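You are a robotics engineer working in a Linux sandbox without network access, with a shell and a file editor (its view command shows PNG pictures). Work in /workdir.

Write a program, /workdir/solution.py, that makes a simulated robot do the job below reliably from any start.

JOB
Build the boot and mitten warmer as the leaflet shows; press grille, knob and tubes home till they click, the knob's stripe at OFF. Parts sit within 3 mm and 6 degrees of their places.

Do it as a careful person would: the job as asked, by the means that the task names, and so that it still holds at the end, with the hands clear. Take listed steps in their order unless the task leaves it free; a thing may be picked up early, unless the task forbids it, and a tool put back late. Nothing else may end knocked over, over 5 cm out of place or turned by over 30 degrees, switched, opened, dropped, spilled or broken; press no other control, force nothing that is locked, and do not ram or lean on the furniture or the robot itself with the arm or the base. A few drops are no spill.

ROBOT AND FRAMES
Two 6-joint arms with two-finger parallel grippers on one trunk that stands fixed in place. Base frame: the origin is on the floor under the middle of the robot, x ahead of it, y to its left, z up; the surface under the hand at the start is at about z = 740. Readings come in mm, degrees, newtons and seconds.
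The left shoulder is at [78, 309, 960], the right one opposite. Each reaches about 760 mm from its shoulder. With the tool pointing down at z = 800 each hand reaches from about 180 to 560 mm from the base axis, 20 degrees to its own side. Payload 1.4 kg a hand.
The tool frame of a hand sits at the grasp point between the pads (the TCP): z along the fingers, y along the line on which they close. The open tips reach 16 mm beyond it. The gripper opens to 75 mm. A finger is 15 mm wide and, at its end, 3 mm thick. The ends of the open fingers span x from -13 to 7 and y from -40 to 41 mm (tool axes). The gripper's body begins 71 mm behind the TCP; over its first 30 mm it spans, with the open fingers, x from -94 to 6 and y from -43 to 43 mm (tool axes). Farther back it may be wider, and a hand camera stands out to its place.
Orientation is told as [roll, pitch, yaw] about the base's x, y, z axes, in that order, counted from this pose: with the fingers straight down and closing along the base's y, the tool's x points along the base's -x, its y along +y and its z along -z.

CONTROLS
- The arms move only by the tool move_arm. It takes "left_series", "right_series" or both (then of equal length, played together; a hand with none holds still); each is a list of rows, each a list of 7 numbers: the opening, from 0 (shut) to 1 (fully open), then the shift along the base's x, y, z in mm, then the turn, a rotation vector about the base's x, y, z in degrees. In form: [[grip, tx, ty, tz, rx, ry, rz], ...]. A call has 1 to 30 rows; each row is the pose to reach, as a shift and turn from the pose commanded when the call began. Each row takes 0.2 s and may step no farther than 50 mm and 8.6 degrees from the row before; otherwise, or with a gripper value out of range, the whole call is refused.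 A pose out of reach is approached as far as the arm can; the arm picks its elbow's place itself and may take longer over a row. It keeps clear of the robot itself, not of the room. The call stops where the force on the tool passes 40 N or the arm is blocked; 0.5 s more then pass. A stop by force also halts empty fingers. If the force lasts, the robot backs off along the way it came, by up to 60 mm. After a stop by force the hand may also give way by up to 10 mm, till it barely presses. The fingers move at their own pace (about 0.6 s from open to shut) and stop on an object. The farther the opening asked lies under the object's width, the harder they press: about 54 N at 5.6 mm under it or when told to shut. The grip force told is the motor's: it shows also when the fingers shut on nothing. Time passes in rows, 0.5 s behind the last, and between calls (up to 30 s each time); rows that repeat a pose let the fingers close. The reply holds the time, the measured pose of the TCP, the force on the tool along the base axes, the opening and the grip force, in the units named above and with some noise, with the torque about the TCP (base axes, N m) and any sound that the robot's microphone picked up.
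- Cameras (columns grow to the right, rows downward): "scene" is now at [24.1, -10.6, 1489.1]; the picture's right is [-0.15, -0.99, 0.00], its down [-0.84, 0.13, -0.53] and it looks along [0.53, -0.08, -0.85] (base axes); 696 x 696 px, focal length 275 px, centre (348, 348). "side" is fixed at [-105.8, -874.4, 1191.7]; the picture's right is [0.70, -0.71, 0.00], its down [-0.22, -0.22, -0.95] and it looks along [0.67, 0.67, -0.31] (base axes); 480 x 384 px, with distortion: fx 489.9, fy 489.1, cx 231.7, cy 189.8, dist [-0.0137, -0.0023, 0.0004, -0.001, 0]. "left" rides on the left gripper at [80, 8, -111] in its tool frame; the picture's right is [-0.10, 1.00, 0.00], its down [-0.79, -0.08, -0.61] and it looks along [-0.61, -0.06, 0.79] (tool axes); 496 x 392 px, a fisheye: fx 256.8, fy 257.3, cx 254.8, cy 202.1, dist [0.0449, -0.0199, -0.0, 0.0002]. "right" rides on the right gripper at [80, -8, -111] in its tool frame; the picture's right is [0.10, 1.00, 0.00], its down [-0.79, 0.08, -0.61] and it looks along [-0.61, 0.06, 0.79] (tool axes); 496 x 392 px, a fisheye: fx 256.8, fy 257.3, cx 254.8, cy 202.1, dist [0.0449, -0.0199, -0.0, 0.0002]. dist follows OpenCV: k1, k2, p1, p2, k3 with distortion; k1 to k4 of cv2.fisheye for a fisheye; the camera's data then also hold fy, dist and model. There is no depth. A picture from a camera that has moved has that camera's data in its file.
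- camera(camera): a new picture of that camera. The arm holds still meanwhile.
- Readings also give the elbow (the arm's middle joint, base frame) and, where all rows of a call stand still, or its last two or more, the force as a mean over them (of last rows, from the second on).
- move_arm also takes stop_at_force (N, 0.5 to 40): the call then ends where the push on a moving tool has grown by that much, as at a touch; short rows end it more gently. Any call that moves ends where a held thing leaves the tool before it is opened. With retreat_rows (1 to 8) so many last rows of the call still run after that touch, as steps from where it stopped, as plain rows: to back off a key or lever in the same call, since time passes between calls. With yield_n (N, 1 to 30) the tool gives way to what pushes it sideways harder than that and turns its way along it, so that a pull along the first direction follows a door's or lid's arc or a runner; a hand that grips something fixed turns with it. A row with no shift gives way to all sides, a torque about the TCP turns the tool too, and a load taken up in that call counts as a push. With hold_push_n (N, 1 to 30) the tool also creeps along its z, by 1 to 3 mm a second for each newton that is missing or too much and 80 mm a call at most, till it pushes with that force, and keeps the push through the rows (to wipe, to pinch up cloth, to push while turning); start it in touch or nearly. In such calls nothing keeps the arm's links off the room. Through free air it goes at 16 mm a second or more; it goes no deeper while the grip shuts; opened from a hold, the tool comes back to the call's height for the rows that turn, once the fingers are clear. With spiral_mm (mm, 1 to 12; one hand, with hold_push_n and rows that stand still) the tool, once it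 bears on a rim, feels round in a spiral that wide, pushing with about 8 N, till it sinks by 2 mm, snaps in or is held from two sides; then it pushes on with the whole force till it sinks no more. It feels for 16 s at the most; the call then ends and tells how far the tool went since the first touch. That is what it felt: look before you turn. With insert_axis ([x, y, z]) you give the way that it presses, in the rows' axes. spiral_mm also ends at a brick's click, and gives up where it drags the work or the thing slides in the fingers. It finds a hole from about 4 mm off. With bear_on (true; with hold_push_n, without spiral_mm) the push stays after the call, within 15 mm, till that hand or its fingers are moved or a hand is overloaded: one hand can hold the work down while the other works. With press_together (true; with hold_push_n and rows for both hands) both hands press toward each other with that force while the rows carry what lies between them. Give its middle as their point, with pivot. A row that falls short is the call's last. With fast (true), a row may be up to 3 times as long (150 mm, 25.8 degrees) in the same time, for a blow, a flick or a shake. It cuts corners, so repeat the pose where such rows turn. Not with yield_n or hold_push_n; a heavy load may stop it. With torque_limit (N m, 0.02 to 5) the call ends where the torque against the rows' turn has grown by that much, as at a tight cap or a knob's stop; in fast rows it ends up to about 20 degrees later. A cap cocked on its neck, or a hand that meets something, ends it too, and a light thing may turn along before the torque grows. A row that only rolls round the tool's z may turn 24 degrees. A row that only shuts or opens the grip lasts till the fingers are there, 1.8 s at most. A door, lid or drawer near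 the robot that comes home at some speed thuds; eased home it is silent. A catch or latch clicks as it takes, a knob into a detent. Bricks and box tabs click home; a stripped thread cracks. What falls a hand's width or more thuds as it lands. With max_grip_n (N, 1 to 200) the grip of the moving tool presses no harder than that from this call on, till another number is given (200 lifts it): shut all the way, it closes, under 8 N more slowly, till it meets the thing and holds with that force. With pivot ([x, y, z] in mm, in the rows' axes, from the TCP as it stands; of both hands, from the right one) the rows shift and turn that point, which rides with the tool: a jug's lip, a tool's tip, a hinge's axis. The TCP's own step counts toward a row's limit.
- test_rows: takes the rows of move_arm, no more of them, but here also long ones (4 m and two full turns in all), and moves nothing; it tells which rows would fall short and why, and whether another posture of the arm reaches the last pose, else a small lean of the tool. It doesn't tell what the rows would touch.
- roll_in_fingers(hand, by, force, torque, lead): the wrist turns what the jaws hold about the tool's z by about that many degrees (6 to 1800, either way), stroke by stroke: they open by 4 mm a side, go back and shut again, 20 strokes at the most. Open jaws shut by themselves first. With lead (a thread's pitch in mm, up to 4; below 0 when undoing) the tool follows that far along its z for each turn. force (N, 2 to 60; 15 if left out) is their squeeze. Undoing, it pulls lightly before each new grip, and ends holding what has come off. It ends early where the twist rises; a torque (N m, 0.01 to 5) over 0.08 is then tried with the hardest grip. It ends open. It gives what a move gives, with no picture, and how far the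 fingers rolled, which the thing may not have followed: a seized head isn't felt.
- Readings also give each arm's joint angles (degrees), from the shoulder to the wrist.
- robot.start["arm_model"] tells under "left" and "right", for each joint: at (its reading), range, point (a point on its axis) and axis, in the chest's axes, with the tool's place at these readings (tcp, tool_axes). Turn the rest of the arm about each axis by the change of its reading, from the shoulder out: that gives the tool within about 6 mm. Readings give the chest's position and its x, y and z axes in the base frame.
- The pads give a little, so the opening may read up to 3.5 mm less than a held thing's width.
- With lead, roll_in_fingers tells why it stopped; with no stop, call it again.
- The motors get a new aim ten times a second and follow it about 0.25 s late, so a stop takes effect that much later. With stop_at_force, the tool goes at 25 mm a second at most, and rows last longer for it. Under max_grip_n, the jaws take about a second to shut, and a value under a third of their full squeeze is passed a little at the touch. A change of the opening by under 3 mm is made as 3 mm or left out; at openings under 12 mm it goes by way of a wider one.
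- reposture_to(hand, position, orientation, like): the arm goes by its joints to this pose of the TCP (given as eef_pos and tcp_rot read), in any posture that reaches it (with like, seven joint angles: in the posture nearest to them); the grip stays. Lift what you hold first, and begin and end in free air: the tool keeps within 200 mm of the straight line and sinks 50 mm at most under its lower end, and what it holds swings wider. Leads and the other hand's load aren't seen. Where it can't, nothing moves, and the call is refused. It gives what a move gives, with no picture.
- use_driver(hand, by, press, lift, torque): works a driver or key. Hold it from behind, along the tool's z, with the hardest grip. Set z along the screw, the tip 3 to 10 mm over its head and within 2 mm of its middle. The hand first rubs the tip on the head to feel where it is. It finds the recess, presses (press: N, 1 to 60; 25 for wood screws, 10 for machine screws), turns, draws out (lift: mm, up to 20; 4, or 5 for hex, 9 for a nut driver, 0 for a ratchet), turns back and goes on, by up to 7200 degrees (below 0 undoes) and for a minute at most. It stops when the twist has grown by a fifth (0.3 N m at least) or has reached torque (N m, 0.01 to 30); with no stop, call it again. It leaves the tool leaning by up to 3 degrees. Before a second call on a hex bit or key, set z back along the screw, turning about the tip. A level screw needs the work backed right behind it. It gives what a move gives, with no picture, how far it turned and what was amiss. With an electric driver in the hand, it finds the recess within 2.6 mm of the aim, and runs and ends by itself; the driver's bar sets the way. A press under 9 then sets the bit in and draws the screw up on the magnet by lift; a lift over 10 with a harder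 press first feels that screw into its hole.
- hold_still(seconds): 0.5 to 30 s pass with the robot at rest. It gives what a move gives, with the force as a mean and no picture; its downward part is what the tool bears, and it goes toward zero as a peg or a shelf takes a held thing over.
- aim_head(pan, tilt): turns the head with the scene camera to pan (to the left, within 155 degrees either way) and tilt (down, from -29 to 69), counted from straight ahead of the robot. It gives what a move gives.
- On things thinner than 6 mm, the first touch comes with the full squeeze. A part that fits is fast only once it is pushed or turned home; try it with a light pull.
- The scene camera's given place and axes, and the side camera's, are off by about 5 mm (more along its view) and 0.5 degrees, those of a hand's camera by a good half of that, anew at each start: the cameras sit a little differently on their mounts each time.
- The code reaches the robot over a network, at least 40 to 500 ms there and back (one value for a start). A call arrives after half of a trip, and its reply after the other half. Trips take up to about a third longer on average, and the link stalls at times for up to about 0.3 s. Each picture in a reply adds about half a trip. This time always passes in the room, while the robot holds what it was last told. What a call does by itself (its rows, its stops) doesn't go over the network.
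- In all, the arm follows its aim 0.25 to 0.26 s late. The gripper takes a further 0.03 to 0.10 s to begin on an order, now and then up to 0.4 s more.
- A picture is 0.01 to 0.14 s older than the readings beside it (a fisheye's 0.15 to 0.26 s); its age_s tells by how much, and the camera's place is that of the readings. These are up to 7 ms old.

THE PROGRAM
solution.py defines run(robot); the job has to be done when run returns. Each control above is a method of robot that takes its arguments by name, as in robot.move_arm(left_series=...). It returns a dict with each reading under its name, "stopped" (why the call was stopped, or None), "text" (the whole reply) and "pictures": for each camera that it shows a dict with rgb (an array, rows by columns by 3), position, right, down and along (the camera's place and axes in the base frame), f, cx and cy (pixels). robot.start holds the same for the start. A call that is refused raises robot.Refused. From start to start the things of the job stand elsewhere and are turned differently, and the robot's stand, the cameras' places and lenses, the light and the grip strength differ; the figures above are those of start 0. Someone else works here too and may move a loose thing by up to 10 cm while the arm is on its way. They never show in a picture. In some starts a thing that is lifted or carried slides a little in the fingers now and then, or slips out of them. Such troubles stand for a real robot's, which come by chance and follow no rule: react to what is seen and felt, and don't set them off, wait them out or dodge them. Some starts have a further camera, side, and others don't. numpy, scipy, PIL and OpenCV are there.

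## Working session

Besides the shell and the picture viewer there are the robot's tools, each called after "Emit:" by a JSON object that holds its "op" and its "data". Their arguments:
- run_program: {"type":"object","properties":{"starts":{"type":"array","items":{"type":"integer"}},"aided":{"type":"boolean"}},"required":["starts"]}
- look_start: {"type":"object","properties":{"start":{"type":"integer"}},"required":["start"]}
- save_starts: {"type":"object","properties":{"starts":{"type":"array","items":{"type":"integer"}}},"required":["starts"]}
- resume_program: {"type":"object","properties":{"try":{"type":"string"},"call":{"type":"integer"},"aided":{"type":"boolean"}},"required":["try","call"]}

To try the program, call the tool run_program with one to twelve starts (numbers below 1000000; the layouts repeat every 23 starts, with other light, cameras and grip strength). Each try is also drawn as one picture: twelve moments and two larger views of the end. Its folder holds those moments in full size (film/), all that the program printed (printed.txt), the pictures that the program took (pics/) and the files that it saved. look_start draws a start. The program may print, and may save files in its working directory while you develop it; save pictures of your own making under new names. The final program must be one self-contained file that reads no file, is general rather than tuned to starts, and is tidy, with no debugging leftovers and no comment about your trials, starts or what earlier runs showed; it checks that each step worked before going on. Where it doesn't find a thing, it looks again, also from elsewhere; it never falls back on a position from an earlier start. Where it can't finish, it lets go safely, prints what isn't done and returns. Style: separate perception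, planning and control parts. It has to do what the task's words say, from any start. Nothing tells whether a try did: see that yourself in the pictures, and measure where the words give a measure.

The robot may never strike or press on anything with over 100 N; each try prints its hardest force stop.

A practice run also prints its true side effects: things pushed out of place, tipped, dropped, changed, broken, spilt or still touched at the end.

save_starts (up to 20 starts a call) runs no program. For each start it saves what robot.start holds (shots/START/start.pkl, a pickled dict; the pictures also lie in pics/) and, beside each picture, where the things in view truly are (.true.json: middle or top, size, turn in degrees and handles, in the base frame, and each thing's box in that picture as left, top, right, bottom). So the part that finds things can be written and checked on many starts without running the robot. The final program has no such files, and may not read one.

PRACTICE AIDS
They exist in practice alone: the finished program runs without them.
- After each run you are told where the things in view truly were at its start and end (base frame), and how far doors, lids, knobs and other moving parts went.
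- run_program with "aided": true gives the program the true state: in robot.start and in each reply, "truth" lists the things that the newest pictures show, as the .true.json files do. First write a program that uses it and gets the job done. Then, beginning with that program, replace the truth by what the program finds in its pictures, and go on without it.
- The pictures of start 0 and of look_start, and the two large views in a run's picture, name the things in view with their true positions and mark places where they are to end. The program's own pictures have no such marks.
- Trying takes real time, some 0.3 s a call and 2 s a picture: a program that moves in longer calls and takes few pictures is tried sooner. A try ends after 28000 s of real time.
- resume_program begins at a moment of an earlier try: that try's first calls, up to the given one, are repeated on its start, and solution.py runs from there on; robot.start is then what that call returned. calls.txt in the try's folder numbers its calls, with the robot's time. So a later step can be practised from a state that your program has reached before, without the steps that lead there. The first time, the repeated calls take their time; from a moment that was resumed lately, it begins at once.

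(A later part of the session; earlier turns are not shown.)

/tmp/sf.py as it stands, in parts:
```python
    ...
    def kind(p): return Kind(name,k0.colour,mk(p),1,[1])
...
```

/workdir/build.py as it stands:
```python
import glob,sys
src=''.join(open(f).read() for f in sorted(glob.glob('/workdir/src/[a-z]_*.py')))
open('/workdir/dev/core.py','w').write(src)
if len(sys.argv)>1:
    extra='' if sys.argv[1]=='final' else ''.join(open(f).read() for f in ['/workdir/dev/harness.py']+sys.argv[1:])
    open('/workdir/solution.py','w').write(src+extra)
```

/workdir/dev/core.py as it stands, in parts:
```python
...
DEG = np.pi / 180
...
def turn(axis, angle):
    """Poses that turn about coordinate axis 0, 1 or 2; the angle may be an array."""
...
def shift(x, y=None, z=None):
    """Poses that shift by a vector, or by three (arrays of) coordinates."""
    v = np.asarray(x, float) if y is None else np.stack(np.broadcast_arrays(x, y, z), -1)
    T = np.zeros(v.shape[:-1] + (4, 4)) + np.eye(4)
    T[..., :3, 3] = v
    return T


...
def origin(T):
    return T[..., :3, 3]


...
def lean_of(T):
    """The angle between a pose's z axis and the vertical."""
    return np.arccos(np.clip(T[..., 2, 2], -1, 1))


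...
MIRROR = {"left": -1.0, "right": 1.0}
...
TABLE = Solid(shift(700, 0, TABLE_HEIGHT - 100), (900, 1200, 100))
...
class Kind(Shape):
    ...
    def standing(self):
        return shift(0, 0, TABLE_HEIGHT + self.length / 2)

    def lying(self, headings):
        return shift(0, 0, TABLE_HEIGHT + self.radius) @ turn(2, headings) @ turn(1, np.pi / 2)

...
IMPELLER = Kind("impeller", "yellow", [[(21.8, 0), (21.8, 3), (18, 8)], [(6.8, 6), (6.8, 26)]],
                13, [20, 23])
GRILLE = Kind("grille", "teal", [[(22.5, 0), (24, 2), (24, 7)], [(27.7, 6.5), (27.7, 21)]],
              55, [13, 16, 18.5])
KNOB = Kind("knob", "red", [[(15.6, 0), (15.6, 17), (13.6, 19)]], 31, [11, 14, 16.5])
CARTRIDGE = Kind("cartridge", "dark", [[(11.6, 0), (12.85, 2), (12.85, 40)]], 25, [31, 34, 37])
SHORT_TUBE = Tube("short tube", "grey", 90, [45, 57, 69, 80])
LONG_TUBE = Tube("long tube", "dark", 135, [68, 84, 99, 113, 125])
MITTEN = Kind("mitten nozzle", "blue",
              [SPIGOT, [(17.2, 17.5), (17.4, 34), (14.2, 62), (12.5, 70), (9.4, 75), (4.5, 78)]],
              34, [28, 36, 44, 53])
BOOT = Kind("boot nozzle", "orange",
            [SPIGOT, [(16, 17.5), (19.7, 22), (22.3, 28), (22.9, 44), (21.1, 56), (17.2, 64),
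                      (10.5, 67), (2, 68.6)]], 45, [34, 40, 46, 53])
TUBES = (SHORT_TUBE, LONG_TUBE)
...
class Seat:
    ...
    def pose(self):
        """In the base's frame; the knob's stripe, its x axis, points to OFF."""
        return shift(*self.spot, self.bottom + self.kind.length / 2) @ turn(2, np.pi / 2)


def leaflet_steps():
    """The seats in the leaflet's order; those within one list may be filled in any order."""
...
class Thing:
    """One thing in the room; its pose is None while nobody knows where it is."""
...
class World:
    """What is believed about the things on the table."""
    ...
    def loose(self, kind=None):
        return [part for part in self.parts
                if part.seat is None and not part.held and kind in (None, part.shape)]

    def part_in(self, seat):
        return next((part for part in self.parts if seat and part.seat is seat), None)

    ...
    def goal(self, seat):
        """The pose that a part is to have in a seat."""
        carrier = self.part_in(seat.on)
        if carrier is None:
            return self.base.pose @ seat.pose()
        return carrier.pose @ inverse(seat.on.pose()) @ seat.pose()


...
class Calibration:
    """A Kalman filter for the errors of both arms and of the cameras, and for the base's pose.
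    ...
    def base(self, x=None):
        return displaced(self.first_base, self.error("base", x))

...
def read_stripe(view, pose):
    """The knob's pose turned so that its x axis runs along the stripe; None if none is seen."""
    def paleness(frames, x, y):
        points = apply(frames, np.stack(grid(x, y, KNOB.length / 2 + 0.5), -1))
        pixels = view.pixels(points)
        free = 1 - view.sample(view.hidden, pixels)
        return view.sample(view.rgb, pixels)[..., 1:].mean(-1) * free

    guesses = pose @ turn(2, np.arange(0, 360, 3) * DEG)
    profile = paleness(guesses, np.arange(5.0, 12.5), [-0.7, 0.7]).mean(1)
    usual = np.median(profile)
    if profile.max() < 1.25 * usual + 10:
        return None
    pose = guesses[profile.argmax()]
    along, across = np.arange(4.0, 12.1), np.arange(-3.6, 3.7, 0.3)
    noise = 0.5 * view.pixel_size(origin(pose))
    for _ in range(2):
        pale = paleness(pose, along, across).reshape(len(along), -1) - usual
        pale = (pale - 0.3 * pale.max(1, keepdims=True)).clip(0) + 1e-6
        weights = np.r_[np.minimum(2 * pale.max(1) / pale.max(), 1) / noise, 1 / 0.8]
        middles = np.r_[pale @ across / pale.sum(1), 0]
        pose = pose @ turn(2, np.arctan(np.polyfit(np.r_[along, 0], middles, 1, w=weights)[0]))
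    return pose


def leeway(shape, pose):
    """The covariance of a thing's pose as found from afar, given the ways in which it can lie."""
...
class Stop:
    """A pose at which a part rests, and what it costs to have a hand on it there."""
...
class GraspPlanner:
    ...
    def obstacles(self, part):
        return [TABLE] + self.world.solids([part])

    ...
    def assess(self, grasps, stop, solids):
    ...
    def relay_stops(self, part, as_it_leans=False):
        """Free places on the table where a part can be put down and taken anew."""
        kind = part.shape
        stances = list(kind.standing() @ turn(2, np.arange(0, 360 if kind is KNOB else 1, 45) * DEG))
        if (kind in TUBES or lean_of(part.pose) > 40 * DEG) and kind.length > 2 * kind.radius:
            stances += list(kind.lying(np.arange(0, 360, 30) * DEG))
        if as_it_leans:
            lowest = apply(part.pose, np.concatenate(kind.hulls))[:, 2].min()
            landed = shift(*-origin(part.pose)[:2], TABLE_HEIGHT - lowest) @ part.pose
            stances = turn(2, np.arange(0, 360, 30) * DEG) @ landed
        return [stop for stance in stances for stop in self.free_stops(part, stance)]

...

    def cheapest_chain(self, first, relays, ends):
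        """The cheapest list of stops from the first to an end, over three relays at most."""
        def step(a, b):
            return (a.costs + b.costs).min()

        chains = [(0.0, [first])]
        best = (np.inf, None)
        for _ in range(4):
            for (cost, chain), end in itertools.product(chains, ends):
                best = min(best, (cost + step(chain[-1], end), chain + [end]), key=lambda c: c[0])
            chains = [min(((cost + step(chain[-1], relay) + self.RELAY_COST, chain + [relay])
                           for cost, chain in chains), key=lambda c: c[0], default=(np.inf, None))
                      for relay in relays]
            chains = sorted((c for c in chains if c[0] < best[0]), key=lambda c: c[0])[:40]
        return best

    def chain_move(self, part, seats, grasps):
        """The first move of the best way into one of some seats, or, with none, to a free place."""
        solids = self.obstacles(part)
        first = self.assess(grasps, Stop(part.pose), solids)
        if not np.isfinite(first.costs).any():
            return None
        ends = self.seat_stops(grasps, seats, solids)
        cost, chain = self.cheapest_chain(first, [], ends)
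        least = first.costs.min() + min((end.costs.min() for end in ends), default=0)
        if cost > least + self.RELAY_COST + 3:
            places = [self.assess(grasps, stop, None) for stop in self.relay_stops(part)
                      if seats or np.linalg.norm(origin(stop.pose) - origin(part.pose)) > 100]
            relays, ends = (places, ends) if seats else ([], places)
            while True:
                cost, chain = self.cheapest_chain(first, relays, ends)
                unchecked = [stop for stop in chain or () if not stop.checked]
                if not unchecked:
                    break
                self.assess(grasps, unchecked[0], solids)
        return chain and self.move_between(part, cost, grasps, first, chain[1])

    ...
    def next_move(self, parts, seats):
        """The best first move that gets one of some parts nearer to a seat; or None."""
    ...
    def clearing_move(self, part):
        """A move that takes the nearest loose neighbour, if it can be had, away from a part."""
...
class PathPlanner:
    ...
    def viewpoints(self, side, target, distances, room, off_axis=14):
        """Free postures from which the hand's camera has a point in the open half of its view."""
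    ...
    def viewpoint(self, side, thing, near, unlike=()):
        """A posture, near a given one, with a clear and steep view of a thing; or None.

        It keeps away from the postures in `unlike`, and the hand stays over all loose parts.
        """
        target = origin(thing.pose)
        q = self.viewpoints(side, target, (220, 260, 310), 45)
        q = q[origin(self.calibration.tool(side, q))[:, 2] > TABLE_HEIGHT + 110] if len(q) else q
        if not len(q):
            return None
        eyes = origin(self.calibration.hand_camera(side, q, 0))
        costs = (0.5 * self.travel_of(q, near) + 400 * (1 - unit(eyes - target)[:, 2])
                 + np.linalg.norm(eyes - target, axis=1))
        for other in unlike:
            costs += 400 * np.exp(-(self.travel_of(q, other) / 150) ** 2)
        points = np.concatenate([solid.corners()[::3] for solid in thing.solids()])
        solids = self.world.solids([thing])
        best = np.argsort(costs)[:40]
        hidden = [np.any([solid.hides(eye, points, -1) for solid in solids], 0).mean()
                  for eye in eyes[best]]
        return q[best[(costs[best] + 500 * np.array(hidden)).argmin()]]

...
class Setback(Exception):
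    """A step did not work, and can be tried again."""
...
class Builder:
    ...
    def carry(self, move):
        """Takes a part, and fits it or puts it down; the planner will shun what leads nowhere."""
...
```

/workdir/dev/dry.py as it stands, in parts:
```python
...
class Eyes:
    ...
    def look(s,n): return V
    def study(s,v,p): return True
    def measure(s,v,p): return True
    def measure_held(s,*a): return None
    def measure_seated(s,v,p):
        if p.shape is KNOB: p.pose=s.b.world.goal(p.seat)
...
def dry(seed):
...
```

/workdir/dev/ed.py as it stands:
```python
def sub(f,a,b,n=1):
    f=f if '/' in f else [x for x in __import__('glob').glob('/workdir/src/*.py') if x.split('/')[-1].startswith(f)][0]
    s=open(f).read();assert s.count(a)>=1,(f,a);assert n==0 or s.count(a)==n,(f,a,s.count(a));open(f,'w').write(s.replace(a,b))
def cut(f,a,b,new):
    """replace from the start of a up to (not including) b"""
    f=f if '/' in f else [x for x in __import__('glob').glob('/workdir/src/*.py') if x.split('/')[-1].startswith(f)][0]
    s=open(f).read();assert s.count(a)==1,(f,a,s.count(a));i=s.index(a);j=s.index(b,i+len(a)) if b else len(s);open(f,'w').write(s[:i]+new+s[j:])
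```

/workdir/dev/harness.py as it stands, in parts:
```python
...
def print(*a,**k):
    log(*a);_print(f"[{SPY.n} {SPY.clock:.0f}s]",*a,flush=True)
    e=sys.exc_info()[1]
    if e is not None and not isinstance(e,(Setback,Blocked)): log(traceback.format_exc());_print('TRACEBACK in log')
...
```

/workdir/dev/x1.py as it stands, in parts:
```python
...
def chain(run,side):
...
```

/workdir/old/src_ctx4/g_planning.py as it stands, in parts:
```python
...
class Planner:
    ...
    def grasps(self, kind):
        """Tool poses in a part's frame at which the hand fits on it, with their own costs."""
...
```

```bash
cd /workdir/dev; cat > dchain.py <<'EOF'
import dry as D
from dry import *
Builder.PATIENCE=2
seed=int(sys.argv[1]);D.dry(seed);b=D.B;w=b.world;pl=b.grasp_planner
seats=[s for st in b.steps for s in st if not w.part_in(s)];seats=[s for s in seats if s.kind is seats[0].kind]
p=w.loose(seats[0].kind)[0];g=pl.grasps(p.shape,True);so=pl.obstacles(p)
f=pl.assess(g,Stop(p.pose),so);e=pl.assess(g,Stop(w.goal(seats[0]),seats[0]),so)
k=np.flatnonzero(np.isfinite(e.costs[1]));print('seat grasps',[(round(origin(g.poses[i])[2]),round(np.degrees(np.arcsin(-g.poses[i][2,2])))) for i in k])
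for s in pl.relay_stops(p):
    pl.assess(g,s,so);a=(f.costs+s.costs).min();c=(e.costs+s.costs).min()
    if np.isfinite(a) or np.isfinite(c) or np.isfinite(s.costs).any(1).all(): print(origin(s.pose).round(),s.pose[:3,2].round(1),np.isfinite(s.costs).sum(1),round(a,1),round(c,1))
EOF
python dchain.py 117 | cut -c1-600 | head -90
```

```text
117 FAIL long tube base [586. -79.] -50 moves 12 cpu 78 shoL15, shoL*30, ['the long tube cannot be reached x2']
seat grasps [(6, 42), (22, 42), (37, 42), (51, 42), (63, 42), (5, 36), (21, 36), (36, 36), (50, 36), (62, 36), (4, 30), (20, 30), (36, 30), (50, 30), (62, 30), (4, 24), (20, 24), (35, 24), (49, 24), (61, 24), (3, 18), (19, 18), (34, 18), (48, 18), (60, 18)]
[480. 140. 808.] [0. 0. 1.] [263 131] inf 9.9
[520. 220. 808.] [0. 0. 1.] [263  67] inf 10.7
[660. 100. 808.] [0. 0. 1.] [106  10] inf 18.6
[480. 300. 808.] [0. 0. 1.] [263  32] inf 14.3
[ 460. -400.  808.] [0. 0. 1.] [  0 263] inf 9.8
[ 480. -500.  808.] [0. 0. 1.] [  0 263] inf 9.8
[ 460. -200.  808.] [0. 0. 1.] [116 220] inf 9.9
[580. 140. 808.] [0. 0. 1.] [231  68] inf 10.5
[440.  60. 808.] [0. 0. 1.] [263 246] inf 10.1
[ 560. -560.  808.] [0. 0. 1.] [  0 226] inf 10.0
[ 660. -560.  808.] [0. 0. 1.] [  0 123] inf 10.2
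[680. 120. 756.] [1. 0. 0.] [84  0] 27.2 inf
[500. 160. 756.] [1. 0. 0.] [236 133] 23.5 inf
[500. 260. 756.] [1. 0. 0.] [224  21] 23.6 inf
[500. 360. 756.] [1. 0. 0.] [225   0] 23.6 inf
[ 480. -200.  756.] [1. 0. 0.] [ 46 241] 31.8 inf
[500. 460. 756.] [1. 0. 0.] [244   0] 23.7 inf
[600. 160. 756.] [1. 0. 0.] [161  20] 24.5 inf
[500. 140. 756.] [0.9 0.5 0. ] [368 104] 23.5 inf
[680. 120. 756.] [0.9 0.5 0. ] [55  0] 27.5 inf
[500. 240. 756.] [0.9 0.5 0. ] [321  45] 23.6 inf
[500. 340. 756.] [0.9 0.5 0. ] [280   0] 23.6 inf
[480. 440. 756.] [0.9 0.5 0. ] [241   0] 23.6 inf
[ 460. -200.  756.] [0.9 0.5 0. ] [ 52 244] 27.1 inf
[500. 180. 756.] [0.5 0.9 0. ] [500  71] 21.2 inf
[500. 280. 756.] [0.5 0.9 0. ] [456  13] 21.6 inf
[500. 380. 756.] [0.5 0.9 0. ] [393   0] 23.5 inf
[680. 100. 756.] [0.5 0.9 0. ] [21  0] 26.2 inf
[460. 100. 756.] [0.5 0.9 0. ] [492 143] 21.7 inf
[ 460. -200.  756.] [0.5 0.9 0. ] [  9 297] 31.2 inf
[ 460. -520.  756.] [0.5 0.9 0. ] [  0 532] inf 5.7
[460. 180. 756.] [0. 1. 0.] [461  97] 21.2 inf
[500. 260. 756.] [0. 1. 0.] [509  25] 21.2 inf
[460. 340. 756.] [0. 1. 0.] [535   4] 21.1 inf
[ 460. -460.  756.] [0. 1. 0.] [  0 451] inf 5.2
[680.  80. 756.] [0. 1. 0.] [64  0] 36.1 inf
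[540. 380. 756.] [0. 1. 0.] [503   0] 21.4 inf
[420. 100. 756.] [0. 1. 0.] [422 221] 21.6 inf
[560. 180. 756.] [0. 1. 0.] [362   4] 22.0 inf
[ 420. -240.  756.] [0. 1. 0.] [ 51 418] inf inf
[ 420. -340.  756.] [0. 1. 0.] [  7 512] inf 7.0
[420. 420. 756.] [0. 1. 0.] [508   0] 21.6 inf
[500. 220. 756.] [-0.5  0.9  0. ] [377  11] 21.3 inf
[500. 320. 756.] [-0.5  0.9  0. ] [458   0] 21.2 inf
[580. 140. 756.] [-0.5  0.9  0. ] [216   0] 25.3 inf
[460. 140. 756.] [-0.5  0.9  0. ] [265 156] 22.9 inf
[460. 400. 756.] [-0.5  0.9  0. ] [513   0] 21.4 inf
[ 460. -400.  756.] [-0.5  0.9  0. ] [  0 379] inf 6.6
[540. 440. 756.] [-0.5  0.9  0. ] [482   0] 22.2 inf
[500. 180. 756.] [-0.9  0.5  0. ] [239  98] 21.5 inf
[580. 140. 756.] [-0.9  0.5  0. ] [173  24] 28.2 inf
[500. 280. 756.] [-0.9  0.5  0. ] [296   0] 21.5 inf
[500. 380. 756.] [-0.9  0.5  0. ] [329   0] 21.5 inf
[ 460. -200.  756.] [-0.9  0.5  0. ] [ 31 232] inf inf
[ 460. -340.  756.] [-0.9  0.5  0. ] [  4 289] inf inf
[460. 460. 756.] [-0.9  0.5  0. ] [422   0] 21.9 inf
[500. 160. 756.] [-1.  0.  0.] [236 133] 21.6 inf
[500. 260. 756.] [-1.  0.  0.] [224  21] 21.5 inf
[500. 360. 756.] [-1.  0.  0.] [225   0] 21.5 inf
[ 480. -200.  756.] [-1.  0.  0.] [ 46 241] inf inf
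[500. 460. 756.] [-1.  0.  0.] [244   0] 21.9 inf
[600. 160. 756.] [-1.  0.  0.] [161  20] 33.5 inf
[500. 140. 756.] [-0.9 -0.5  0. ] [368 104] 21.5 inf
[680. 120. 756.] [-0.9 -0.5  0. ] [55  0] 40.2 inf
[500. 240. 756.] [-0.9 -0.5  0. ] [321  45] 21.4 inf
[500. 340. 756.] [-0.9 -0.5  0. ] [280   0] 21.5 inf
[480. 440. 756.] [-0.9 -0.5  0. ] [241   0] 21.5 inf
[ 460. -200.  756.] [-0.9 -0.5  0. ] [ 52 244] inf inf
[ 480. -540.  756.] [-0.9 -0.5  0. ] [  0 413] inf 5.8
[ 580. -560.  756.] [-0.9 -0.5  0. ] [  0 285] inf 6.7
[500. 180. 756.] [-0.5 -0.9  0. ] [500  71] 21.3 inf
[500. 280. 756.] [-0.5 -0.9  0. ] [456  13] 21.2 inf
[500. 380. 756.] [-0.5 -0.9  0. ] [393   0] 21.3 inf
[680. 100. 756.] [-0.5 -0.9  0. ] [21  0] 31.1 inf
[460. 100. 756.] [-0.5 -0.9  0. ] [492 143] 21.5 inf
[ 460. -420.  756.] [-0.5 -0.9  0. ] [  0 444] inf 5.4
[ 460. -200.  756.] [-0.5 -0.9  0. ] [  9 297] 30.8 6.8
[ 460. -520.  756.] [-0.5 -0.9  0. ] [  0 532] inf 5.6
[460. 180. 756.] [-0. -1.  0.] [461  97] 21.2 inf
[500. 260. 756.] [-0. -1.  0.] [509  25] 21.2 inf
[460. 340. 756.] [-0. -1.  0.] [535   4] 21.1 inf
[ 460. -460.  756.] [-0. -1.  0.] [  0 451] inf 6.1
[680.  80. 756.] [-0. -1.  0.] [64  0] 26.6 inf
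[540. 380. 756.] [-0. -1.  0.] [503   0] 21.5 inf
[420. 100. 756.] [-0. -1.  0.] [422 221] 22.2 inf
[560. 180. 756.] [-0. -1.  0.] [362   4] 21.9 inf
[ 420. -240.  756.] [-0. -1.  0.] [ 51 418] 27.6 6.0
[ 420. -340.  756.] [-0. -1.  0.] [  7 512] inf 5.6
```

```bash
cd /workdir/dev; cat > e42.py <<'EOF'
from ed import *
cut('g','    def cheapest_chain(','    def chain_move(','''    def cheapest_chain(self, first, relays, ends):
        """The cheapest list of stops from the first to an end, over three relays at most."""
        best, chains = (np.inf, None), [(0.0, [first])]
        for _ in range(4 if relays else 1):
            taking = np.array([cost + chain[-1].costs.ravel() for cost, chain in chains])
            costs, sources, longer = taking.min(0), taking.argmin(0), []
            for stop in ends + relays:
                totals = costs + stop.costs.ravel()
                longer.append((totals.min(), chains[sources[totals.argmin()]][1] + [stop]))
            best = min([best] + longer[:len(ends)], key=lambda option: option[0])
            chains = [(cost + self.RELAY_COST, chain) for cost, chain in longer[len(ends):]]
        return best

''')
sub('g','''        kind = part.shape
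        stances = list(kind.standing() @ turn(2, np.arange(0, 360 if kind is KNOB else 1, 45) * DEG))
''','''        kind = part.shape
        spins = np.arange(0, 360 if kind is KNOB else 1, 45)
        stances = list(kind.standing() @ turn(2, spins * DEG))
''')
sub('/workdir/dev/dry.py','''    def study(s,v,p): return True
''','''    def study(s,v,p): return True
    def find_table(s,v): pass
    def take_stock(s,v,f=0): pass
''')
EOF
python e42.py; cd ..; python build.py; cd dev; (python dry.py - 117 119 133 110 111 > /tmp/w1.txt 2>&1 & python dry.py - 216 118 143 148 256 > /tmp/w2.txt 2>&1; wait); cat /tmp/w1.txt /tmp/w2.txt | cut -c1-400
```

```text
117 ok base [586. -79.] -50 moves 16 cpu 75 shoL15, shoL*30, lonL*36, ['gap -5@34/35']
119 ok base [561.   5.] -90 moves 15 cpu 31 shoL*20, 
133 ok base [485. -93.] -90 moves 16 cpu 32  
110 FAIL mitten nozzle base [624.  14.] -171 moves 10 cpu 29 shoL18, ['gap -4@77/78mit', 'gap -7@24/25', "type object 'V' has no attribute 'sees' x20"]
111 ok base [505.  27.] 122 moves 15 cpu 27  ['no place to look from x20']
216 ok base [642. -92.] 127 moves 18 cpu 51 shoL15, 
118 FAIL boot nozzle base [584.  44.] -90 moves 13 cpu 28  ['gap -3@48/49', "type object 'V' has no attribute 'sees' x20"]
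143 ok base [542.  45.] 126 moves 14 cpu 34 lonL*26, ['gap -7@0/104sho']
148 ok base [410.  10.] -90 moves 17 cpu 43 lonL*35, ['the long tube cannot be placed as it is held']
256 ok base [603.  57.] -90 moves 17 cpu 49 knoR17, shoL15, ['gap -7@52/53boo', 'gap -7@1/32boo x2', 'the knob cannot be lined up with its place', 'gap -5@0/92sho']
```

```bash
cd /workdir/dev; cat > dl.py <<'EOF'
import dry as D
from dry import *
Builder.PATIENCE=3
_l=Thing.lose
def lose(s): traceback.print_stack(limit=4);_l(s)
Thing.lose=lose
for seed in map(int,sys.argv[1:]):
    D.dry(seed);print(D.LINE)
    print([(p.shape.name,None if p.pose is None else origin(p.pose).round().tolist(),p.held) for p in D.B.world.parts if not p.seat])
    w=D.B.world;pp=D.B.path_planner
    for side in MIRROR: print(side,[len(pp.viewpoints(side,origin(w.base.pose),(d,),45)) for d in (220,260,310,350,400)])
EOF
(python dl.py 110 111 > /tmp/w1.txt 2>&1 & python dl.py 118 > /tmp/w2.txt 2>&1; wait); cat /tmp/w1.txt /tmp/w2.txt | cut -c1-400
```

```text
110 FAIL mitten nozzle base [624.  14.] -171 moves 10 cpu 28 shoL18, ['gap -4@77/78mit', 'gap -7@24/25', "type object 'V' has no attribute 'sees' x3"]
['impL6', 'griL10', 'knoR5', 'carR4', 'mitR8', 'shoL13,', 'shoL5', 'shoL18,', 'shoL7', 'mitR5']
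[('cartridge', [750.0, -328.0, 760.0], False), ('long tube', [519.0, 385.0, 756.0], False), ('long tube', [689.0, 364.0, 763.0], False), ('boot nozzle', [473.0, -279.0, 774.0], False), ('boot nozzle', [479.0, -165.0, 774.0], False)]
left [0, 27, 63, 79, 68]
right [0, 1, 52, 63, 56]
111 ok base [505.  27.] 122 moves 15 cpu 26  ['no place to look from x3']
['impR4', 'griL8', 'knoR11,', 'knoL4', 'carL3', 'carL4', 'shoL5', 'shoL4', 'mitR3', 'mitR4', 'lonL3', 'lonL11,', 'lonR4', 'booR2', 'booR3']
[]
left [0, 0, 0, 19, 58]
right [0, 0, 13, 50, 74]
118 FAIL boot nozzle base [584.  44.] -90 moves 13 cpu 24  ['gap -3@48/49', "type object 'V' has no attribute 'sees' x3"]
['impL3', 'griL5', 'knoR5', 'carR4', 'booR6', 'shoL11', 'shoL13,', 'shoR5', 'mitR4', 'mitR6', 'lonL5', 'lonL11', 'booR3']
[('cartridge', [771.0, -343.0, 760.0], False)]
left [0, 39, 83, 89, 80]
right [0, 29, 55, 68, 67]
```

```bash
cd /workdir/dev; cat > e43.py <<'EOF'
from ed import *
sub('i','''        for _ in range(2):
            side = self.study(part, move)
            move = planner.next_move([part], seats) or planner.clearing_move(part)
            if move is None:
                raise Setback(f"the {part.shape.name} cannot be reached")
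            if move.side == side and move.part is part:
                break
            part = move.part
        self.carry(move)
''','''        for _ in range(2):
            side = self.study(part, move)
            move = planner.next_move([part], seats) or planner.clearing_move(part)
            if move is None:
                raise Setback(f"the {part.shape.name} cannot be reached")
            if move.side == side and move.part is part:
                break
            part, seats = move.part, seats if move.part is part else []
        self.carry(move)
''')
sub('g','(220, 260, 310), 45)','(220, 260, 310, 370), 45)')
EOF
python e43.py; cd ..; python build.py; cd dev; cat > reach.py <<'EOF'
from util import *
w=World(leaflet_steps());pl=GraspPlanner(w,Calibration())
for kind in (IMPELLER,GRILLE,KNOB,CARTRIDGE,MITTEN,BOOT,SHORT_TUBE,LONG_TUBE):
    for h in ((0,30,45,60,75,90) if kind in TUBES else (0,)):
      out=[]
      for mk in (False,True):
        g=pl.grasps(kind,mk);last=None
        for d in range(620,800,5):
            T=shift(60+d,-300,0)@(kind.lying(h*DEG) if kind in TUBES else kind.standing())
            s=pl.assess(g,Stop(T),[TABLE])
            if kind is KNOB: c=s.costs[1]
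            c=s.costs[1]
            if np.isfinite(c).any(): last=(d,np.isfinite(c).sum(),round(c.min()),round(180-lean_of(s.frames[1,c.argmin()]@g.poses[c.argmin()])/DEG))
        out.append(last)
      print(kind.name,h,out)
EOF
python reach.py
```

```text
impeller 0 [(715, np.int64(1), 14, 57), (715, np.int64(3), 10, 57)]
grille 0 [(705, np.int64(1), 7, 55), (715, np.int64(1), 18, 57)]
knob 0 [(705, np.int64(3), 10, 55), (710, np.int64(6), 11, 55)]
cartridge 0 [(725, np.int64(1), 9, 63), (730, np.int64(2), 10, 63)]
mitten nozzle 0 [(740, np.int64(1), 9, 68), (750, np.int64(1), 21, 70)]
boot nozzle 0 [(740, np.int64(1), 8, 68), (750, np.int64(1), 21, 70)]
short tube 0 [(735, np.int64(1), 6, 54), (735, np.int64(1), 6, 54)]
short tube 30 [(720, np.int64(1), 8, 54), (740, np.int64(1), 21, 58)]
short tube 45 [(690, np.int64(1), 9, 54), (740, np.int64(1), 23, 58)]
short tube 60 [(640, np.int64(2), 8, 54), (725, np.int64(1), 21, 58)]
short tube 75 [None, (705, np.int64(1), 24, 58)]
short tube 90 [None, (685, np.int64(4), 21, 39)]
long tube 0 [(760, np.int64(1), 8, 54), (760, np.int64(1), 8, 54)]
long tube 30 [(740, np.int64(1), 10, 54), (770, np.int64(1), 22, 58)]
long tube 45 [(700, np.int64(1), 8, 54), (760, np.int64(2), 21, 58)]
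long tube 60 [(645, np.int64(2), 9, 54), (740, np.int64(1), 22, 58)]
long tube 75 [None, (705, np.int64(5), 22, 58)]
long tube 90 [None, (685, np.int64(4), 21, 39)]
```

```bash
cd /workdir/dev; sed -i '/relay spots/d; /^    for p in w.loose(seats\[0\].kind):$/{x;s/^/x/;/xx/{x;d};x}' dwhy.py; tail -5 dwhy.py; (python dwhy.py 110 111 134 158 206 217 > /tmp/w1.txt 2>&1 & python dwhy.py 118 248 249 268 208 > /tmp/w2.txt 2>&1; wait); cat /tmp/w1.txt /tmp/w2.txt | cut -c1-300
```

```text
        print('   part',origin(p.pose).round(),'axis',p.pose[:3,2].round(2),'finite',np.isfinite(f.costs).sum(1),'table only',np.isfinite(f0.costs).sum(1),np.isfinite(f00.costs).sum(1))
        for s in seats:
            e=pl.assess(g,Stop(w.goal(s),s),so);e0=pl.assess(g,Stop(w.goal(s),s),[TABLE])
            print('     seat',origin(e.pose).round(),np.isfinite(e.costs).sum(1),np.isfinite(e0.costs).sum(1),e.costs.min(1))
    pickle.dump([(SH_N:=[k for k,v in SH.items() if v is t.shape],t.pose) for t in w.known()],open(f'/tmp/w{seed}.pkl','wb'))
110 FAIL long tube base [624.  14.] -171 moves 13 cpu 35 shoL18, ['gap -7@24/25', 'the long tube cannot be reached x4']
   impL6 griL10 knoR5 carR4 mitR3, carR7 shoL12, shoL5 shoL18, shoL7 mitR5 mitR4 lonL3
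   part [519. 385. 756.] axis [0.63 0.78 0.  ] finite [312   0] table only [312   0] [315   0]
     seat [740.  -7. 842.] [0 0] [4 5] [inf inf]
111 ok base [505.  27.] 122 moves 15 cpu 26  
   impR4 griL8 knoR11, knoL4 carL3 carL4 shoL5 shoL4 mitR3 mitR4 lonL3 lonL11, lonR4 booR2 booR3
134 FAIL long tube base [561. -27.] -143 moves 12 cpu 58 carR17 shoL15, lonL15, ['the long tube cannot be reached x4']
   impL5 griL7 knoR4 carR4 carR17 shoL10 shoL15, shoR4 mitR4 mitR6 lonL15, lonL5
   part [792. 557. 756.] axis [ 0.79 -0.62  0.  ] finite [0 0] table only [0 0] [0 0]
     seat [672.  10. 842.] [20  0] [20 18] [3.45  inf]
158 FAIL short tube base [ 533. -132.] -90 moves 8 cpu 19 carR*30, shoL*30, ['gap -10@79/80', 'the short tube cannot be reached x4']
   impL4 griL7 knoR4 carR3 carR*30, carR3 shoL*30, shoR5
   part [745.  98. 756.] axis [-0.37 -0.93  0.  ] finite [0 0] table only [0 0] [0 0]
     seat [ 571. -169.  820.] [14 76] [15 93] [3.99 1.37]
206 FAIL long tube base [489.  61.] -90 moves 10 cpu 13  ['the long tube cannot be reached x4']
   impL4 griL5 knoR4 carR4 carR4 shoL4 shoL8 mitR3 mitR4 lonL3
   part [764. 611. 756.] axis [-0.79  0.62 -0.  ] finite [0 0] table only [0 0] [0 0]
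     seat [527. -50. 842.] [ 65 107] [ 75 108] [2.09 1.29]
217 FAIL short tube base [609. 137.] -18 moves 9 cpu 21  ['gap -3@61/62', 'the short tube cannot be reached x3']
   impL3 griL5 knoR13, knoL7 carL4 carR7 shoL12, shoL5 lonL11,
   part [792. 434. 756.] axis [-0.78 -0.63  0.  ] finite [0 0] table only [0 0] [0 0]
     seat [586. 184. 820.] [83 12] [88 12] [1.39 5.34]
118 ok base [584.  44.] -90 moves 17 cpu 28 carR*28, 
   impL3 griL5 knoR5 carR4 booR3, carR*28, carL4 shoL10 shoL13, shoR5 mitR4 mitR6 lonL5 lonL11 booR3 booR8, booL3
248 FAIL long tube base [473.  95.] 85 moves 11 cpu 15  ['gap -23@0/98sho', 'the long tube cannot be reached x4']
   impL4 griL6 knoR13, knoL5 carL3 carR4 shoL4 shoL7 mitR3 mitR4 lonL3
   part [723. 661. 756.] axis [ 0.79 -0.62  0.  ] finite [0 0] table only [0 0] [0 0]
     seat [426. -12. 842.] [128 129] [128 129] [1.1  1.05]
249 FAIL short tube base [523.  71.] -90 moves 9 cpu 18 knoR*31, ['the short tube cannot be reached x3']
   impL3 griL5 knoR*31, knoR4 carR4 carR4 shoL12, shoL5 lonL8,
   part [792. 408. 756.] axis [-0.78 -0.63  0.  ] finite [0 0] table only [1 0] [1 0]
     seat [561. 108. 820.] [72 22] [89 23] [1.39 2.53]
268 FAIL cartridge base [ 610. -124.] -174 moves 6 cpu 8  ['the cartridge cannot be reached x4']
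   impR5 griL14, griR8 knoR12, knoR4 carR4
   part [ 763. -529.  760.] axis [0. 0. 1.] finite [0 0] table only [0 0] [0 1]
     seat [626. -88. 795.] [24 36] [29 46] [3.54 2.79]
208 FAIL long tube base [494.  79.] -144 moves 11 cpu 17  ['no side view', 'the long tube cannot be reached x4']
   impL3 griL5 knoR4 carR4 carR6 shoL4 shoL11, shoL4 mitR3 mitR4 lonL4
   part [792. 661. 756.] axis [ 0.79 -0.62  0.  ] finite [0 0] table only [0 0] [0 0]
     seat [606. 113. 842.] [71  0] [81 18] [1.92  inf]
```

```bash
cd /workdir; cat dev/drop.py; cat dev/harness.py; sed -n 200,366p src/e_vision.py
```

```text
# drop experiment: lets chosen parts go in mid-carry, as a slip would
import re as _re
DR=np.random.default_rng(int(_re.search(r'start(\d+)',os.getcwd())[1]))
DROPS=list(DR.choice(['impeller','grille','knob','cartridge','short tube','mitten nozzle','long tube','boot nozzle'],3,replace=False))
_follow=Arm.follow
def follow(self,postures,gaps,opening=None):
    if B.hold and B.hold.arm is self and B.hold.part.shape.name in DROPS and len(postures)>6:
        DROPS.remove(B.hold.part.shape.name);k=int(DR.uniform(0.0,0.95)*(len(postures)-4))+2
        _follow(self,postures[:k],gaps[:k])
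        _print('DROP',B.hold.part.shape.name,show(self.tool()@inverse(B.hold.grasp)));log('DROP',B.hold.part.shape.name,show(self.tool()@inverse(B.hold.grasp)))
        _follow(self,postures[k-1:k+3],gaps[k-1:k+3],min(self.width+25,75));self.set_opening(0)
        raise Blocked('dropped')
    _follow(self,postures,gaps,opening)
Arm.follow=follow


# ---------------- development harness ----------------
import pickle,time,sys,traceback,os,io
np.set_printoptions(precision=1,suppress=True,linewidth=220)
RESUME=None;STOP_AFTER=None;OVERLAYS=True
class Spy:
    def __init__(s,robot):
        s.robot=robot;s.start=robot.start;s.Refused=robot.Refused;s.n=0;s.f=open('calls.pkl','wb');pickle.dump(('start',{},robot.start),s.f);s.clock=robot.start['clock'];s.truth={};s.t0=time.time();s.rows=0;s.pics=0
        s.note(robot.start)
    def note(s,r):
        if r.get('truth'): s.seen=r['truth'] if isinstance(r['truth'],list) else r['truth'].get('things',[])
        else: s.seen=[]
        for t in s.seen:
            if t['name']=='blower base': s.truth['base']=t
    def __getattr__(s,name):
        def call(**kw):
            if name=='camera': flush()
            try: r=getattr(s.robot,name)(**kw)
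            except s.Refused as e:
                s.n+=1;pickle.dump((name,kw,str(e)),s.f);log('REFUSED',name,e);raise
            s.n+=1;pickle.dump((name,kw,r),s.f);s.f.flush()
            if 'clock' in r: s.clock=r['clock']
            if name=='camera': s.note(r);s.pics+=1;s.picn=s.n
            if r.get('stopped') or r.get('heard'): log('TEXT',name,r.get('stopped'),r.get('heard'))
            return r
        return call
SPY=None;B=None;DEPTH=[0]
LOGF=open('log.txt','w');_print=print
def log(*a): _print(f"[{SPY.n:3d} {SPY.clock:5.0f}]"+' '*DEPTH[0],*a,flush=True,file=LOGF)
def print(*a,**k):
    log(*a);_print(f"[{SPY.n} {SPY.clock:.0f}s]",*a,flush=True)
    e=sys.exc_info()[1]
    if e is not None and not isinstance(e,(Setback,Blocked)): log(traceback.format_exc());_print('TRACEBACK in log')
FITS=[]
def note_fit(view,shape,start,f):
    FITS.append((view,shape,start,f,view.pose.copy()))
def _wrap_fit(name,single):
    inner=globals()[name]
    def w(views,shape,start,*a,**k):
        FD[0]+=1
        try: f=inner(views,shape,start,*a,**k)
        finally: FD[0]-=1
        if FD[0]==0: note_fit(views if single else views[-1],shape,start,f)
        return f
    globals()[name]=w
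FD=[0]
for _n,_s in (('fit_pose',0),('fit_widely',0),('fit_near_or_far',1)): _wrap_fit(_n,_s)
def nm(shape): return getattr(shape,'name',None) or {id(BASE):'base',id(LEAFLET):'leaflet',id(TUBE_BOARD):'board',id(NOZZLE_RACK):'rack'}.get(id(shape),'fingers')
def flush():
    if FITS and OVERLAYS:
        v=FITS[-1][0]
        im=cv2.resize((255*(np.clip(v.rgb,0,255)/255.)**.75).astype(np.uint8)[:,:,::-1],None,fx=2,fy=2,interpolation=cv2.INTER_CUBIC);keep=v.pose
        for vv,shape,st,f,pose in FITS:
            if vv is not v: continue
            v.pose=pose
            for T,col in ((st,(0,0,255)),(f.pose,(0,255,0))):
                for u in v.pixels(shape.contours(T,v.eye)[0]):
                    if abs(u).max()<3000: cv2.circle(im,tuple(int(x) for x in np.round((u+.5)*2-.5)),0,col,-1)
        v.pose=keep
        cv2.imwrite(f'v{SPY.picn:03d}.jpg',im if v.fisheye is None else im[::-1,::-1],[1,88])
    FITS.clear()
def fits(shape):
    l=[(st,f) for v,s,st,f,p in FITS if s is shape]
    if not l: return ''
    st,f=l[-1];d=difference(st,f.pose)
    return f"sup {f.support:.2f} vis {f.visible:.2f} moved {np.linalg.norm(d[:3]):.1f}mm {np.linalg.norm(d[3:])/DEG:.1f}d"
def show(T): return 'None' if T is None else f"{origin(T)} lean {lean_of(T)/DEG:.0f}"
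TN={'impeller':'fan impeller','grille':'fan grille','knob':'timer knob','cartridge':'charcoal cartridge','short tube':'short air tube','long tube':'long air tube','mitten nozzle':'mitten nozzle','boot nozzle':'boot nozzle'}
def vs_truth(shape,pose):
    tb=SPY.truth.get('base');c=[t for t in SPY.seen if t['name']==TN.get(getattr(shape,'name',''))]
    if not tb or not c or pose is None or B.world.base.pose is None: return ''
    T=shift(*tb['centre'][:2],795)@turn(2,tb['yaw']*DEG);dyaw=wrap(heading_of(T)-heading_of(B.world.base.pose))
    P=T@inverse(B.world.base.pose)@pose
    t=min(c,key=lambda t:np.linalg.norm(origin(P)-t['centre']))
    out=f"ERR {origin(P)-t['centre']} tilt est {min(lean_of(P),np.pi-lean_of(P))/DEG:.0f} true {t['tilt']}"
    if shape is KNOB: out+=f" yaw err {wrap(heading_of(P)-(t['yaw']+90)*DEG)/DEG:.1f}"
    return out
def trace(cls,name,before=None,after=None):
    inner=getattr(cls,name)
    def w(self,*a,**k):
        t=time.process_time()
        if before: log(name,before(self,*a,**k));DEPTH[0]+=1
        try: r=inner(self,*a,**k)
        finally:
            if before: DEPTH[0]-=1
        if after:
            x=after(self,r,*a,**k);t=time.process_time()-t
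            if x is not None: log(name+':',x,f'cpu {t:.0f}s' if t>3 else '')
        return r
    setattr(cls,name,w)
def smove(m):
    if m is None: return 'None'
    a,b=m.start@m.grasp,m.goal@m.grasp
    return f"{m.part.shape.name} {m.side} cost {m.cost:.1f} sure {m.sure} from {origin(m.start).round()} lean {180-lean_of(a)/DEG:.0f} roll {np.degrees(np.arcsin(a[2,1])):.0f} to {m.seat.spot if m.seat else origin(m.goal).round()} lean {180-lean_of(b)/DEG:.0f} hold {origin(m.grasp@shift(PINCH))[2]:.0f} open {m.opening:.0f}"
def sgrasp(g):
    if g is None: return 'None'
    p=inverse(g);return f"at {origin(p)} ax {np.degrees(np.arctan2(p[0,2],-p[2,2])):.1f} {np.degrees(np.arcsin(p[1,2])):.1f}"
trace(Builder,'calibrate',lambda s,arm:arm.side)
trace(Builder,'survey',lambda s,*a,**k:'',lambda s,r,*a,**k:'lost: '+str([nm(t.shape) for t in s.world.parts+s.world.fixtures if t.pose is None]))
trace(Builder,'supply',lambda s,seats:f"======== {seats[0].kind.name} (real {time.time()-SPY.t0:.0f}s, {SPY.pics} pics)")
trace(Builder,'find_foot',lambda s,*a:'',lambda s,r,arm,t,v:f'odds {t.foot_odds:.1f} axis {t.pose[:3,2].round(1)}')
trace(Thing,'weigh_ends',None,lambda s,r,e:f'{e:.1f}')
for _n in ('put_right','inspect','clear_hands','put_down','look_among','fit','turn_to_off'): trace(Builder,_n,lambda s,*a,**k:'')
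trace(Builder,'grip',None,lambda s,r,arm,part,*a:f"width {arm.width} {sgrasp(s.hold.grasp)}")
trace(Builder,'let_go',None,lambda s,r,*a:'')
trace(GraspPlanner,'next_move',None,lambda s,r,*a:smove(r))
trace(GraspPlanner,'righting_move',None,lambda s,r,*a:smove(r))
trace(PathPlanner,'route',None,lambda s,r,side,*a:'NONE' if r is None else (f"{side} {len(r[0])} min gap {r[1].min():.0f}" if r[1].min()<3 or len(r[0])>100 else None))
SUR=[0]
trace(Calibration,'surprise',None,lambda s,r,*a:SUR.__setitem__(0,r))
trace(Perception,'look',None,lambda s,v,name:f"{name} base {v.shows_base} {fits(BASE)}"+(f" surprise {SUR[0]:.1f}" if v.shows_base else ''))
trace(Perception,'measure',None,lambda s,r,v,t:f"{nm(t.shape)} {r} {fits(t.shape)} {show(t.pose)} {vs_truth(t.shape,t.pose)}")
trace(Perception,'find',None,lambda s,r,v,t,*a:f"{nm(t.shape)} {show(t.pose) if r else False} {vs_truth(t.shape,t.pose)}" if v.fisheye is not None or SPY.pics>1 else None)
trace(Perception,'measure_held',None,lambda s,r,v,p,tool,g:f"{fits(p.shape)} {sgrasp(r)} {vs_truth(p.shape,tool@inverse(g[-1] if r is None else r))}")
trace(Perception,'measure_seated',None,lambda s,r,v,p:f"{nm(p.shape)} {r} {fits(p.shape)} lean {lean_of(p.pose)/DEG:.1f} {vs_truth(p.shape,p.pose)}")
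trace(Insertion,'steer',None,lambda s,r,aside,stages,**o:f"aim {np.array(aside[:2],float)} F {max(x[1] for x in stages):.1f} h {stages[-1][0]:.1f} circ {o.get('circling',0)} -> {s.offset()} w {s.arm.width}")
trace(Insertion,'seek',None,lambda s,r,*a:r)
trace(Insertion,'mount',None,lambda s,r,*a:f'seek: {r}')
trace(Builder,'press_home',None,lambda s,r,*a:'press: '+str(s.hold.part.clicked))
trace(Perception,'find_stuck',None,lambda s,r,v,p,*a:f'{r} {fits(p.shape)} {vs_truth(p.shape,p.pose)}')
trace(Insertion,'resists_pull',None,lambda s,r,*a:r)
def named(): return {k:v for k,v in globals().items() if isinstance(v,Shape) or (isinstance(v,type) and v.__module__==Shape.__module__)}
def save(b):
    ids={id(v):k for k,v in named().items()};ids[id(SPY)]='SPY';ids[id(b.grasp_planner.grasps)]='grasps'
    with open(f'state{SPY.n}.pkl','wb') as f:
        p=pickle.Pickler(f);p.persistent_id=lambda o:ids.get(id(o));p.dump(b.__dict__)
def load(b,file):
    objs=dict(named(),SPY=SPY,grasps=b.grasp_planner.grasps)
    class U(pickle.Unpickler):
        def persistent_load(s,k): return objs[k]
    d=U(open(file,'rb')).load()
    def fill(new,fresh):
        for k,v in fresh.__dict__.items(): new.__dict__.setdefault(k,v)
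    for k in ('eyes','grasp_planner','path_planner','world','calibration'): fill(d[k],getattr(b,k))
    for s in MIRROR: fill(d['arms'][s],b.arms[s])
    b.__dict__.update(d)
    for a in b.arms.values():
        if isinstance(a.sounds,str): a.sounds=[]
class Enough(BaseException): pass
_next=Builder.next_task
def next_task(self):
    save(self)
    if STOP_AFTER and STOP_AFTER(self): raise Enough
    return _next(self)
Builder.next_task=next_task
def run(robot):
    global SPY,B
    SPY=Spy(robot);SPY.picn=0;B=Builder(SPY)
    if RESUME:
        load(B,RESUME);SPY.n=int(RESUME.split('state')[-1][:-4])
    try: B.build()
    except Enough: pass
    except Exception: print(traceback.format_exc())
    flush();B.finish();print('UNDONE',B.undone(),f"real {time.time()-SPY.t0:.0f}s cpu {time.process_time():.0f}s pics {SPY.pics}")
    support: float          # the share of the visible outline that lies on an edge
    visible: float          # the share of the outline that is in view


def fit_pose(views, shape, start, prior, solids=(), reaches=(6, 4, 2, 2), contrast=None,
             expected=None):
    """Fits a shape's outline to the edges in some views.

    `prior` is the covariance of its pose about the expected one, by default about the start.
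    """
    pose, expected = start, start if expected is None else expected
    trust = np.diag(np.full(7, EDGE_BIAS ** -2))
    trust[:6, :6] = np.linalg.inv(prior + variances(1e-3, 1e-4))
    for reach in reaches:
        slopes, offsets, shown, visible = [], [], 0, 0
        for view in views:
            points, pixels, normals, share = view.trace(shape, pose, solids)
            shown, visible = shown + len(points), visible + share / len(views)
            offset, clear = find_edges(view, pixels, normals, reach,
                                       SHADES.get(shape.colour, shape.colour) if contrast is None
                                       else contrast)
            moved = view.pixels(points[:, None] + 0.1 * np.eye(3)) - pixels[:, None]
            slope = (moved * normals[:, None]).sum(-1) / 0.1
            turning = np.cross(points - origin(pose), slope)
            slopes.append(np.c_[slope, turning, np.ones(len(slope))][clear])
            offsets.append(offset[clear])
        slopes, offsets = np.concatenate(slopes), np.concatenate(offsets)
        step, pull = np.zeros(7), trust[:, :6] @ difference(pose, expected)
        for scale in reach * np.array([1, 0.5, 0.3, 0.2, 0.2]):
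            weights = 1 / (1 + ((offsets - slopes @ step) / scale) ** 2) / 0.7 ** 2
            information = slopes.T @ (weights[:, None] * slopes) + trust
            step = np.linalg.solve(information, slopes.T @ (weights * offsets) + pull)
        pose = displaced(pose, step[:6])
    support = (np.abs(offsets - slopes @ step) < 0.9).sum() / max(shown, 1)
    return Fit(pose, np.linalg.inv(information)[:6, :6], support, visible)


def edge_scores(view, shape, pose, changes, solids):
    """How well a shape's contours lie on edges after each of many small changes to its pose."""
    points, _, normals, _ = view.trace(shape, pose, solids)
    pixels = view.pixels(apply(displaced(pose, changes) @ inverse(pose), points[::2]))
    inner, outer = pixels - 1.7 * normals[::2], pixels + 1.7 * normals[::2]
    a, b = view.sample(view.rgb, inner), view.sample(view.rgb, outer)
    steps = np.minimum(np.linalg.norm(a - b, axis=-1) / (0.1 * (a + b).mean(-1) + 16), 1)
    like = view.likeness(SHADES.get(shape.colour, shape.colour))
    steps *= 0.7 + 0.3 * (view.sample(like, inner) - view.sample(like, outer))
    return (steps * (1 - view.sample(np.maximum(view.hidden, view.rims), pixels))).sum(1)


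def fit_widely(views, shape, start, prior, solids=()):
    """Like `fit_pose`, from the most promising of many poses that the prior allows."""
    random = np.random.default_rng(0)
    values, vectors = np.linalg.eigh(prior)
    scale = (vectors * np.sqrt(values.clip(0))).T
    draws, starts = np.zeros((1, 6)), [start]
    for scatter, count in ((1.2, 2400), (0.3, 1200), (0.1, 600)):
        draws = np.resize(draws, (count, 6)) + scatter * random.normal(size=(count, 6))
        scores = sum(edge_scores(view, shape, start, draws @ scale, solids) for view in views)
        draws = draws[np.argsort(-scores)[:count // 30]]
        starts += list(displaced(start, draws[:2] @ scale))
    fits = [fit_pose(views, shape, pose, prior, solids, (3, 2, 2), expected=start)
            for pose in starts]
    trust = np.linalg.inv(prior + variances(0.5, 0.5))

    def merit(fit):
        change = difference(start, fit.pose)
        return fit.support - 0.008 * change @ trust @ change

    return max(fits, key=merit)


def fit_near_or_far(view, shape, pose, near, far, solids=()):
    """Fits within a tight prior, unless a wide one allows a clearly better fit."""
    fit = fit_pose([view], shape, pose, near, solids, (5, 3, 2, 2))
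    if fit.support < 0.75:
        wide = fit_widely([view], shape, pose, far, solids)
        if wide.support > fit.support + 0.15:
            return wide
    return fit


def silhouette(pixels, size, blur):
    """An image of the hull of some pixels, blurred as the camera would."""
    fine = np.zeros(size[::-1] * 6, np.uint8)
    cv2.fillConvexPoly(fine, cv2.convexHull(np.int32(16 * (6 * pixels + 2.5))), 1, cv2.LINE_8, 4)
    image = cv2.resize(np.float32(fine), tuple(size), interpolation=cv2.INTER_AREA)
    return cv2.GaussianBlur(image, (0, 0), blur)


def measure_chamfer(view, end):
    """How chamfered a tube's end is, from -0.5 for square to 0.5 for a foot, and its variance.

    The tube, which is less warm in colour than the wood behind it, runs along the pose's z.
    """
    def filled_in(where):
        weights = np.float32(where & free)
        return (cv2.GaussianBlur(warmth * weights, (0, 0), 2.5)
                / (cv2.GaussianBlur(weights, (0, 0), 2.5) + 1e-6))

    hulls = [view.pixels(apply(end, turned_points(p))) for p in (Tube.SQUARE_END, Tube.FOOT)]
    corner = np.floor(hulls[0].min(0) - 12)
    size = (hulls[0].max(0) + 12 - corner).astype(int)
    pixels = corner + np.moveaxis(np.indices(size[::-1])[::-1], 0, -1)
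    warmth, free = view.sample(view.warmth, pixels), view.sample(view.hidden, pixels) < 0.01
    tip, back = view.pixels(apply(end, [0 * UP, 10 * UP]))
    trust = np.diag(np.array([2, 3, 3, 0.4, 0.4]) ** -2)
    for _ in range(4):
        square, foot = (silhouette(hull - corner, size, 1.6) for hull in hulls)
        behind = filled_in(square < 0.03)
        contrast = behind - filled_in(foot > 0.97)
        band = (square > 0.03) & (foot < 0.97) & free & (contrast > 8)
        band &= (pixels - back) @ (back - tip) < 0
        if band.sum() < 60:
            return 0.0, 9.0
        model, contrast = (square + foot) / 2, contrast[band]
        misses = (behind - warmth)[band] / contrast - model[band]
        down, right = np.gradient(model)
        slopes = np.stack([foot - square, -right, -down, np.hypot(right, down),
                           cv2.Laplacian(model, -1)], -1)[band]
        step, noise = np.zeros(5), 0.03 ** 2 + (2 / contrast) ** 2
        for _ in range(4):
            weights = 1 / (3 * noise + 1.5 * (misses - slopes @ step) ** 2)
            information = slopes.T @ (weights[:, None] * slopes) + trust
            step = np.linalg.solve(information, slopes.T @ (weights * misses))
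        hulls = [hull + step[1:3] for hull in hulls]
    return step[0], np.linalg.inv(information)[0, 0]


def foot_evidence(view, tube, pose):
    """The log odds, by one view, that a tube's foot is where its pose has it."""
    ends = pose @ turn(0, [0, np.pi]) @ shift(0, 0, -tube.length / 2)
    (foot, foot_variance), (top, top_variance) = (measure_chamfer(view, end) for end in ends)
    return 1.4 * np.clip(foot - top, -0.9, 0.9) / (0.05 + 3 * (foot_variance + top_variance))


def match(view, shape, stance, shifts, blocked, slack):
    """How well a shape's colour fills its outline and ends there, for several shifts of a pose.

    Returns scores, of which 1 is the best, and the shares of the outline that are in view.
    """
    points, directions = shape.outline(stance, view.eye, 40)
    band = slack + view.pixel_size(origin(stance))
    outwards = band * shape.outwards(points, directions, view.eye)
    probes = np.concatenate([points + outwards, points - outwards, shape.core(stance, points)])
    pixels = view.pixels(probes + shifts[:, None])
    like, free = view.sample(view.likeness(shape.colour), pixels), 1 - view.sample(blocked, pixels)
    n = len(points)
    outside = (like * free)[:, :n].sum(1) / (free[:, :n].sum(1) + 0.05 * n)
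    inside = (like * free)[:, n:].sum(1) / (free[:, n:].sum(1) + 0.05 * n)
    return inside - outside, np.minimum(free[:, :n].mean(1), free[:, n:].mean(1))


def search(view, shape, stances, spots, blocked, step):
    """The best score and pose of a shape at spots a step apart, in stances given at the origin."""
    seeds = view.pixels(spots[:, None] + origin(stances[0]) + shape.seeds)
    coloured = view.sample(view.likeness(shape.colour) * (1 - blocked), seeds)
    spots = spots[coloured.mean(1) > 0.3]
    cells = np.unique(np.round(spots / 120), axis=0, return_inverse=True)[1].ravel()
    best = (0.0, None)
    for cell, stance in itertools.product(np.unique(cells), stances):
        here = spots[cells == cell]
        middle = here.mean(0)
        scores, shown = match(view, shape, shift(middle) @ stance, here - middle, blocked, step / 2)
        scores = scores * np.clip(shown / 0.6, 0, 1)
        if scores.max() > best[0]:
            best = (scores.max(), shift(here[scores.argmax()]) @ stance)
    return best
```

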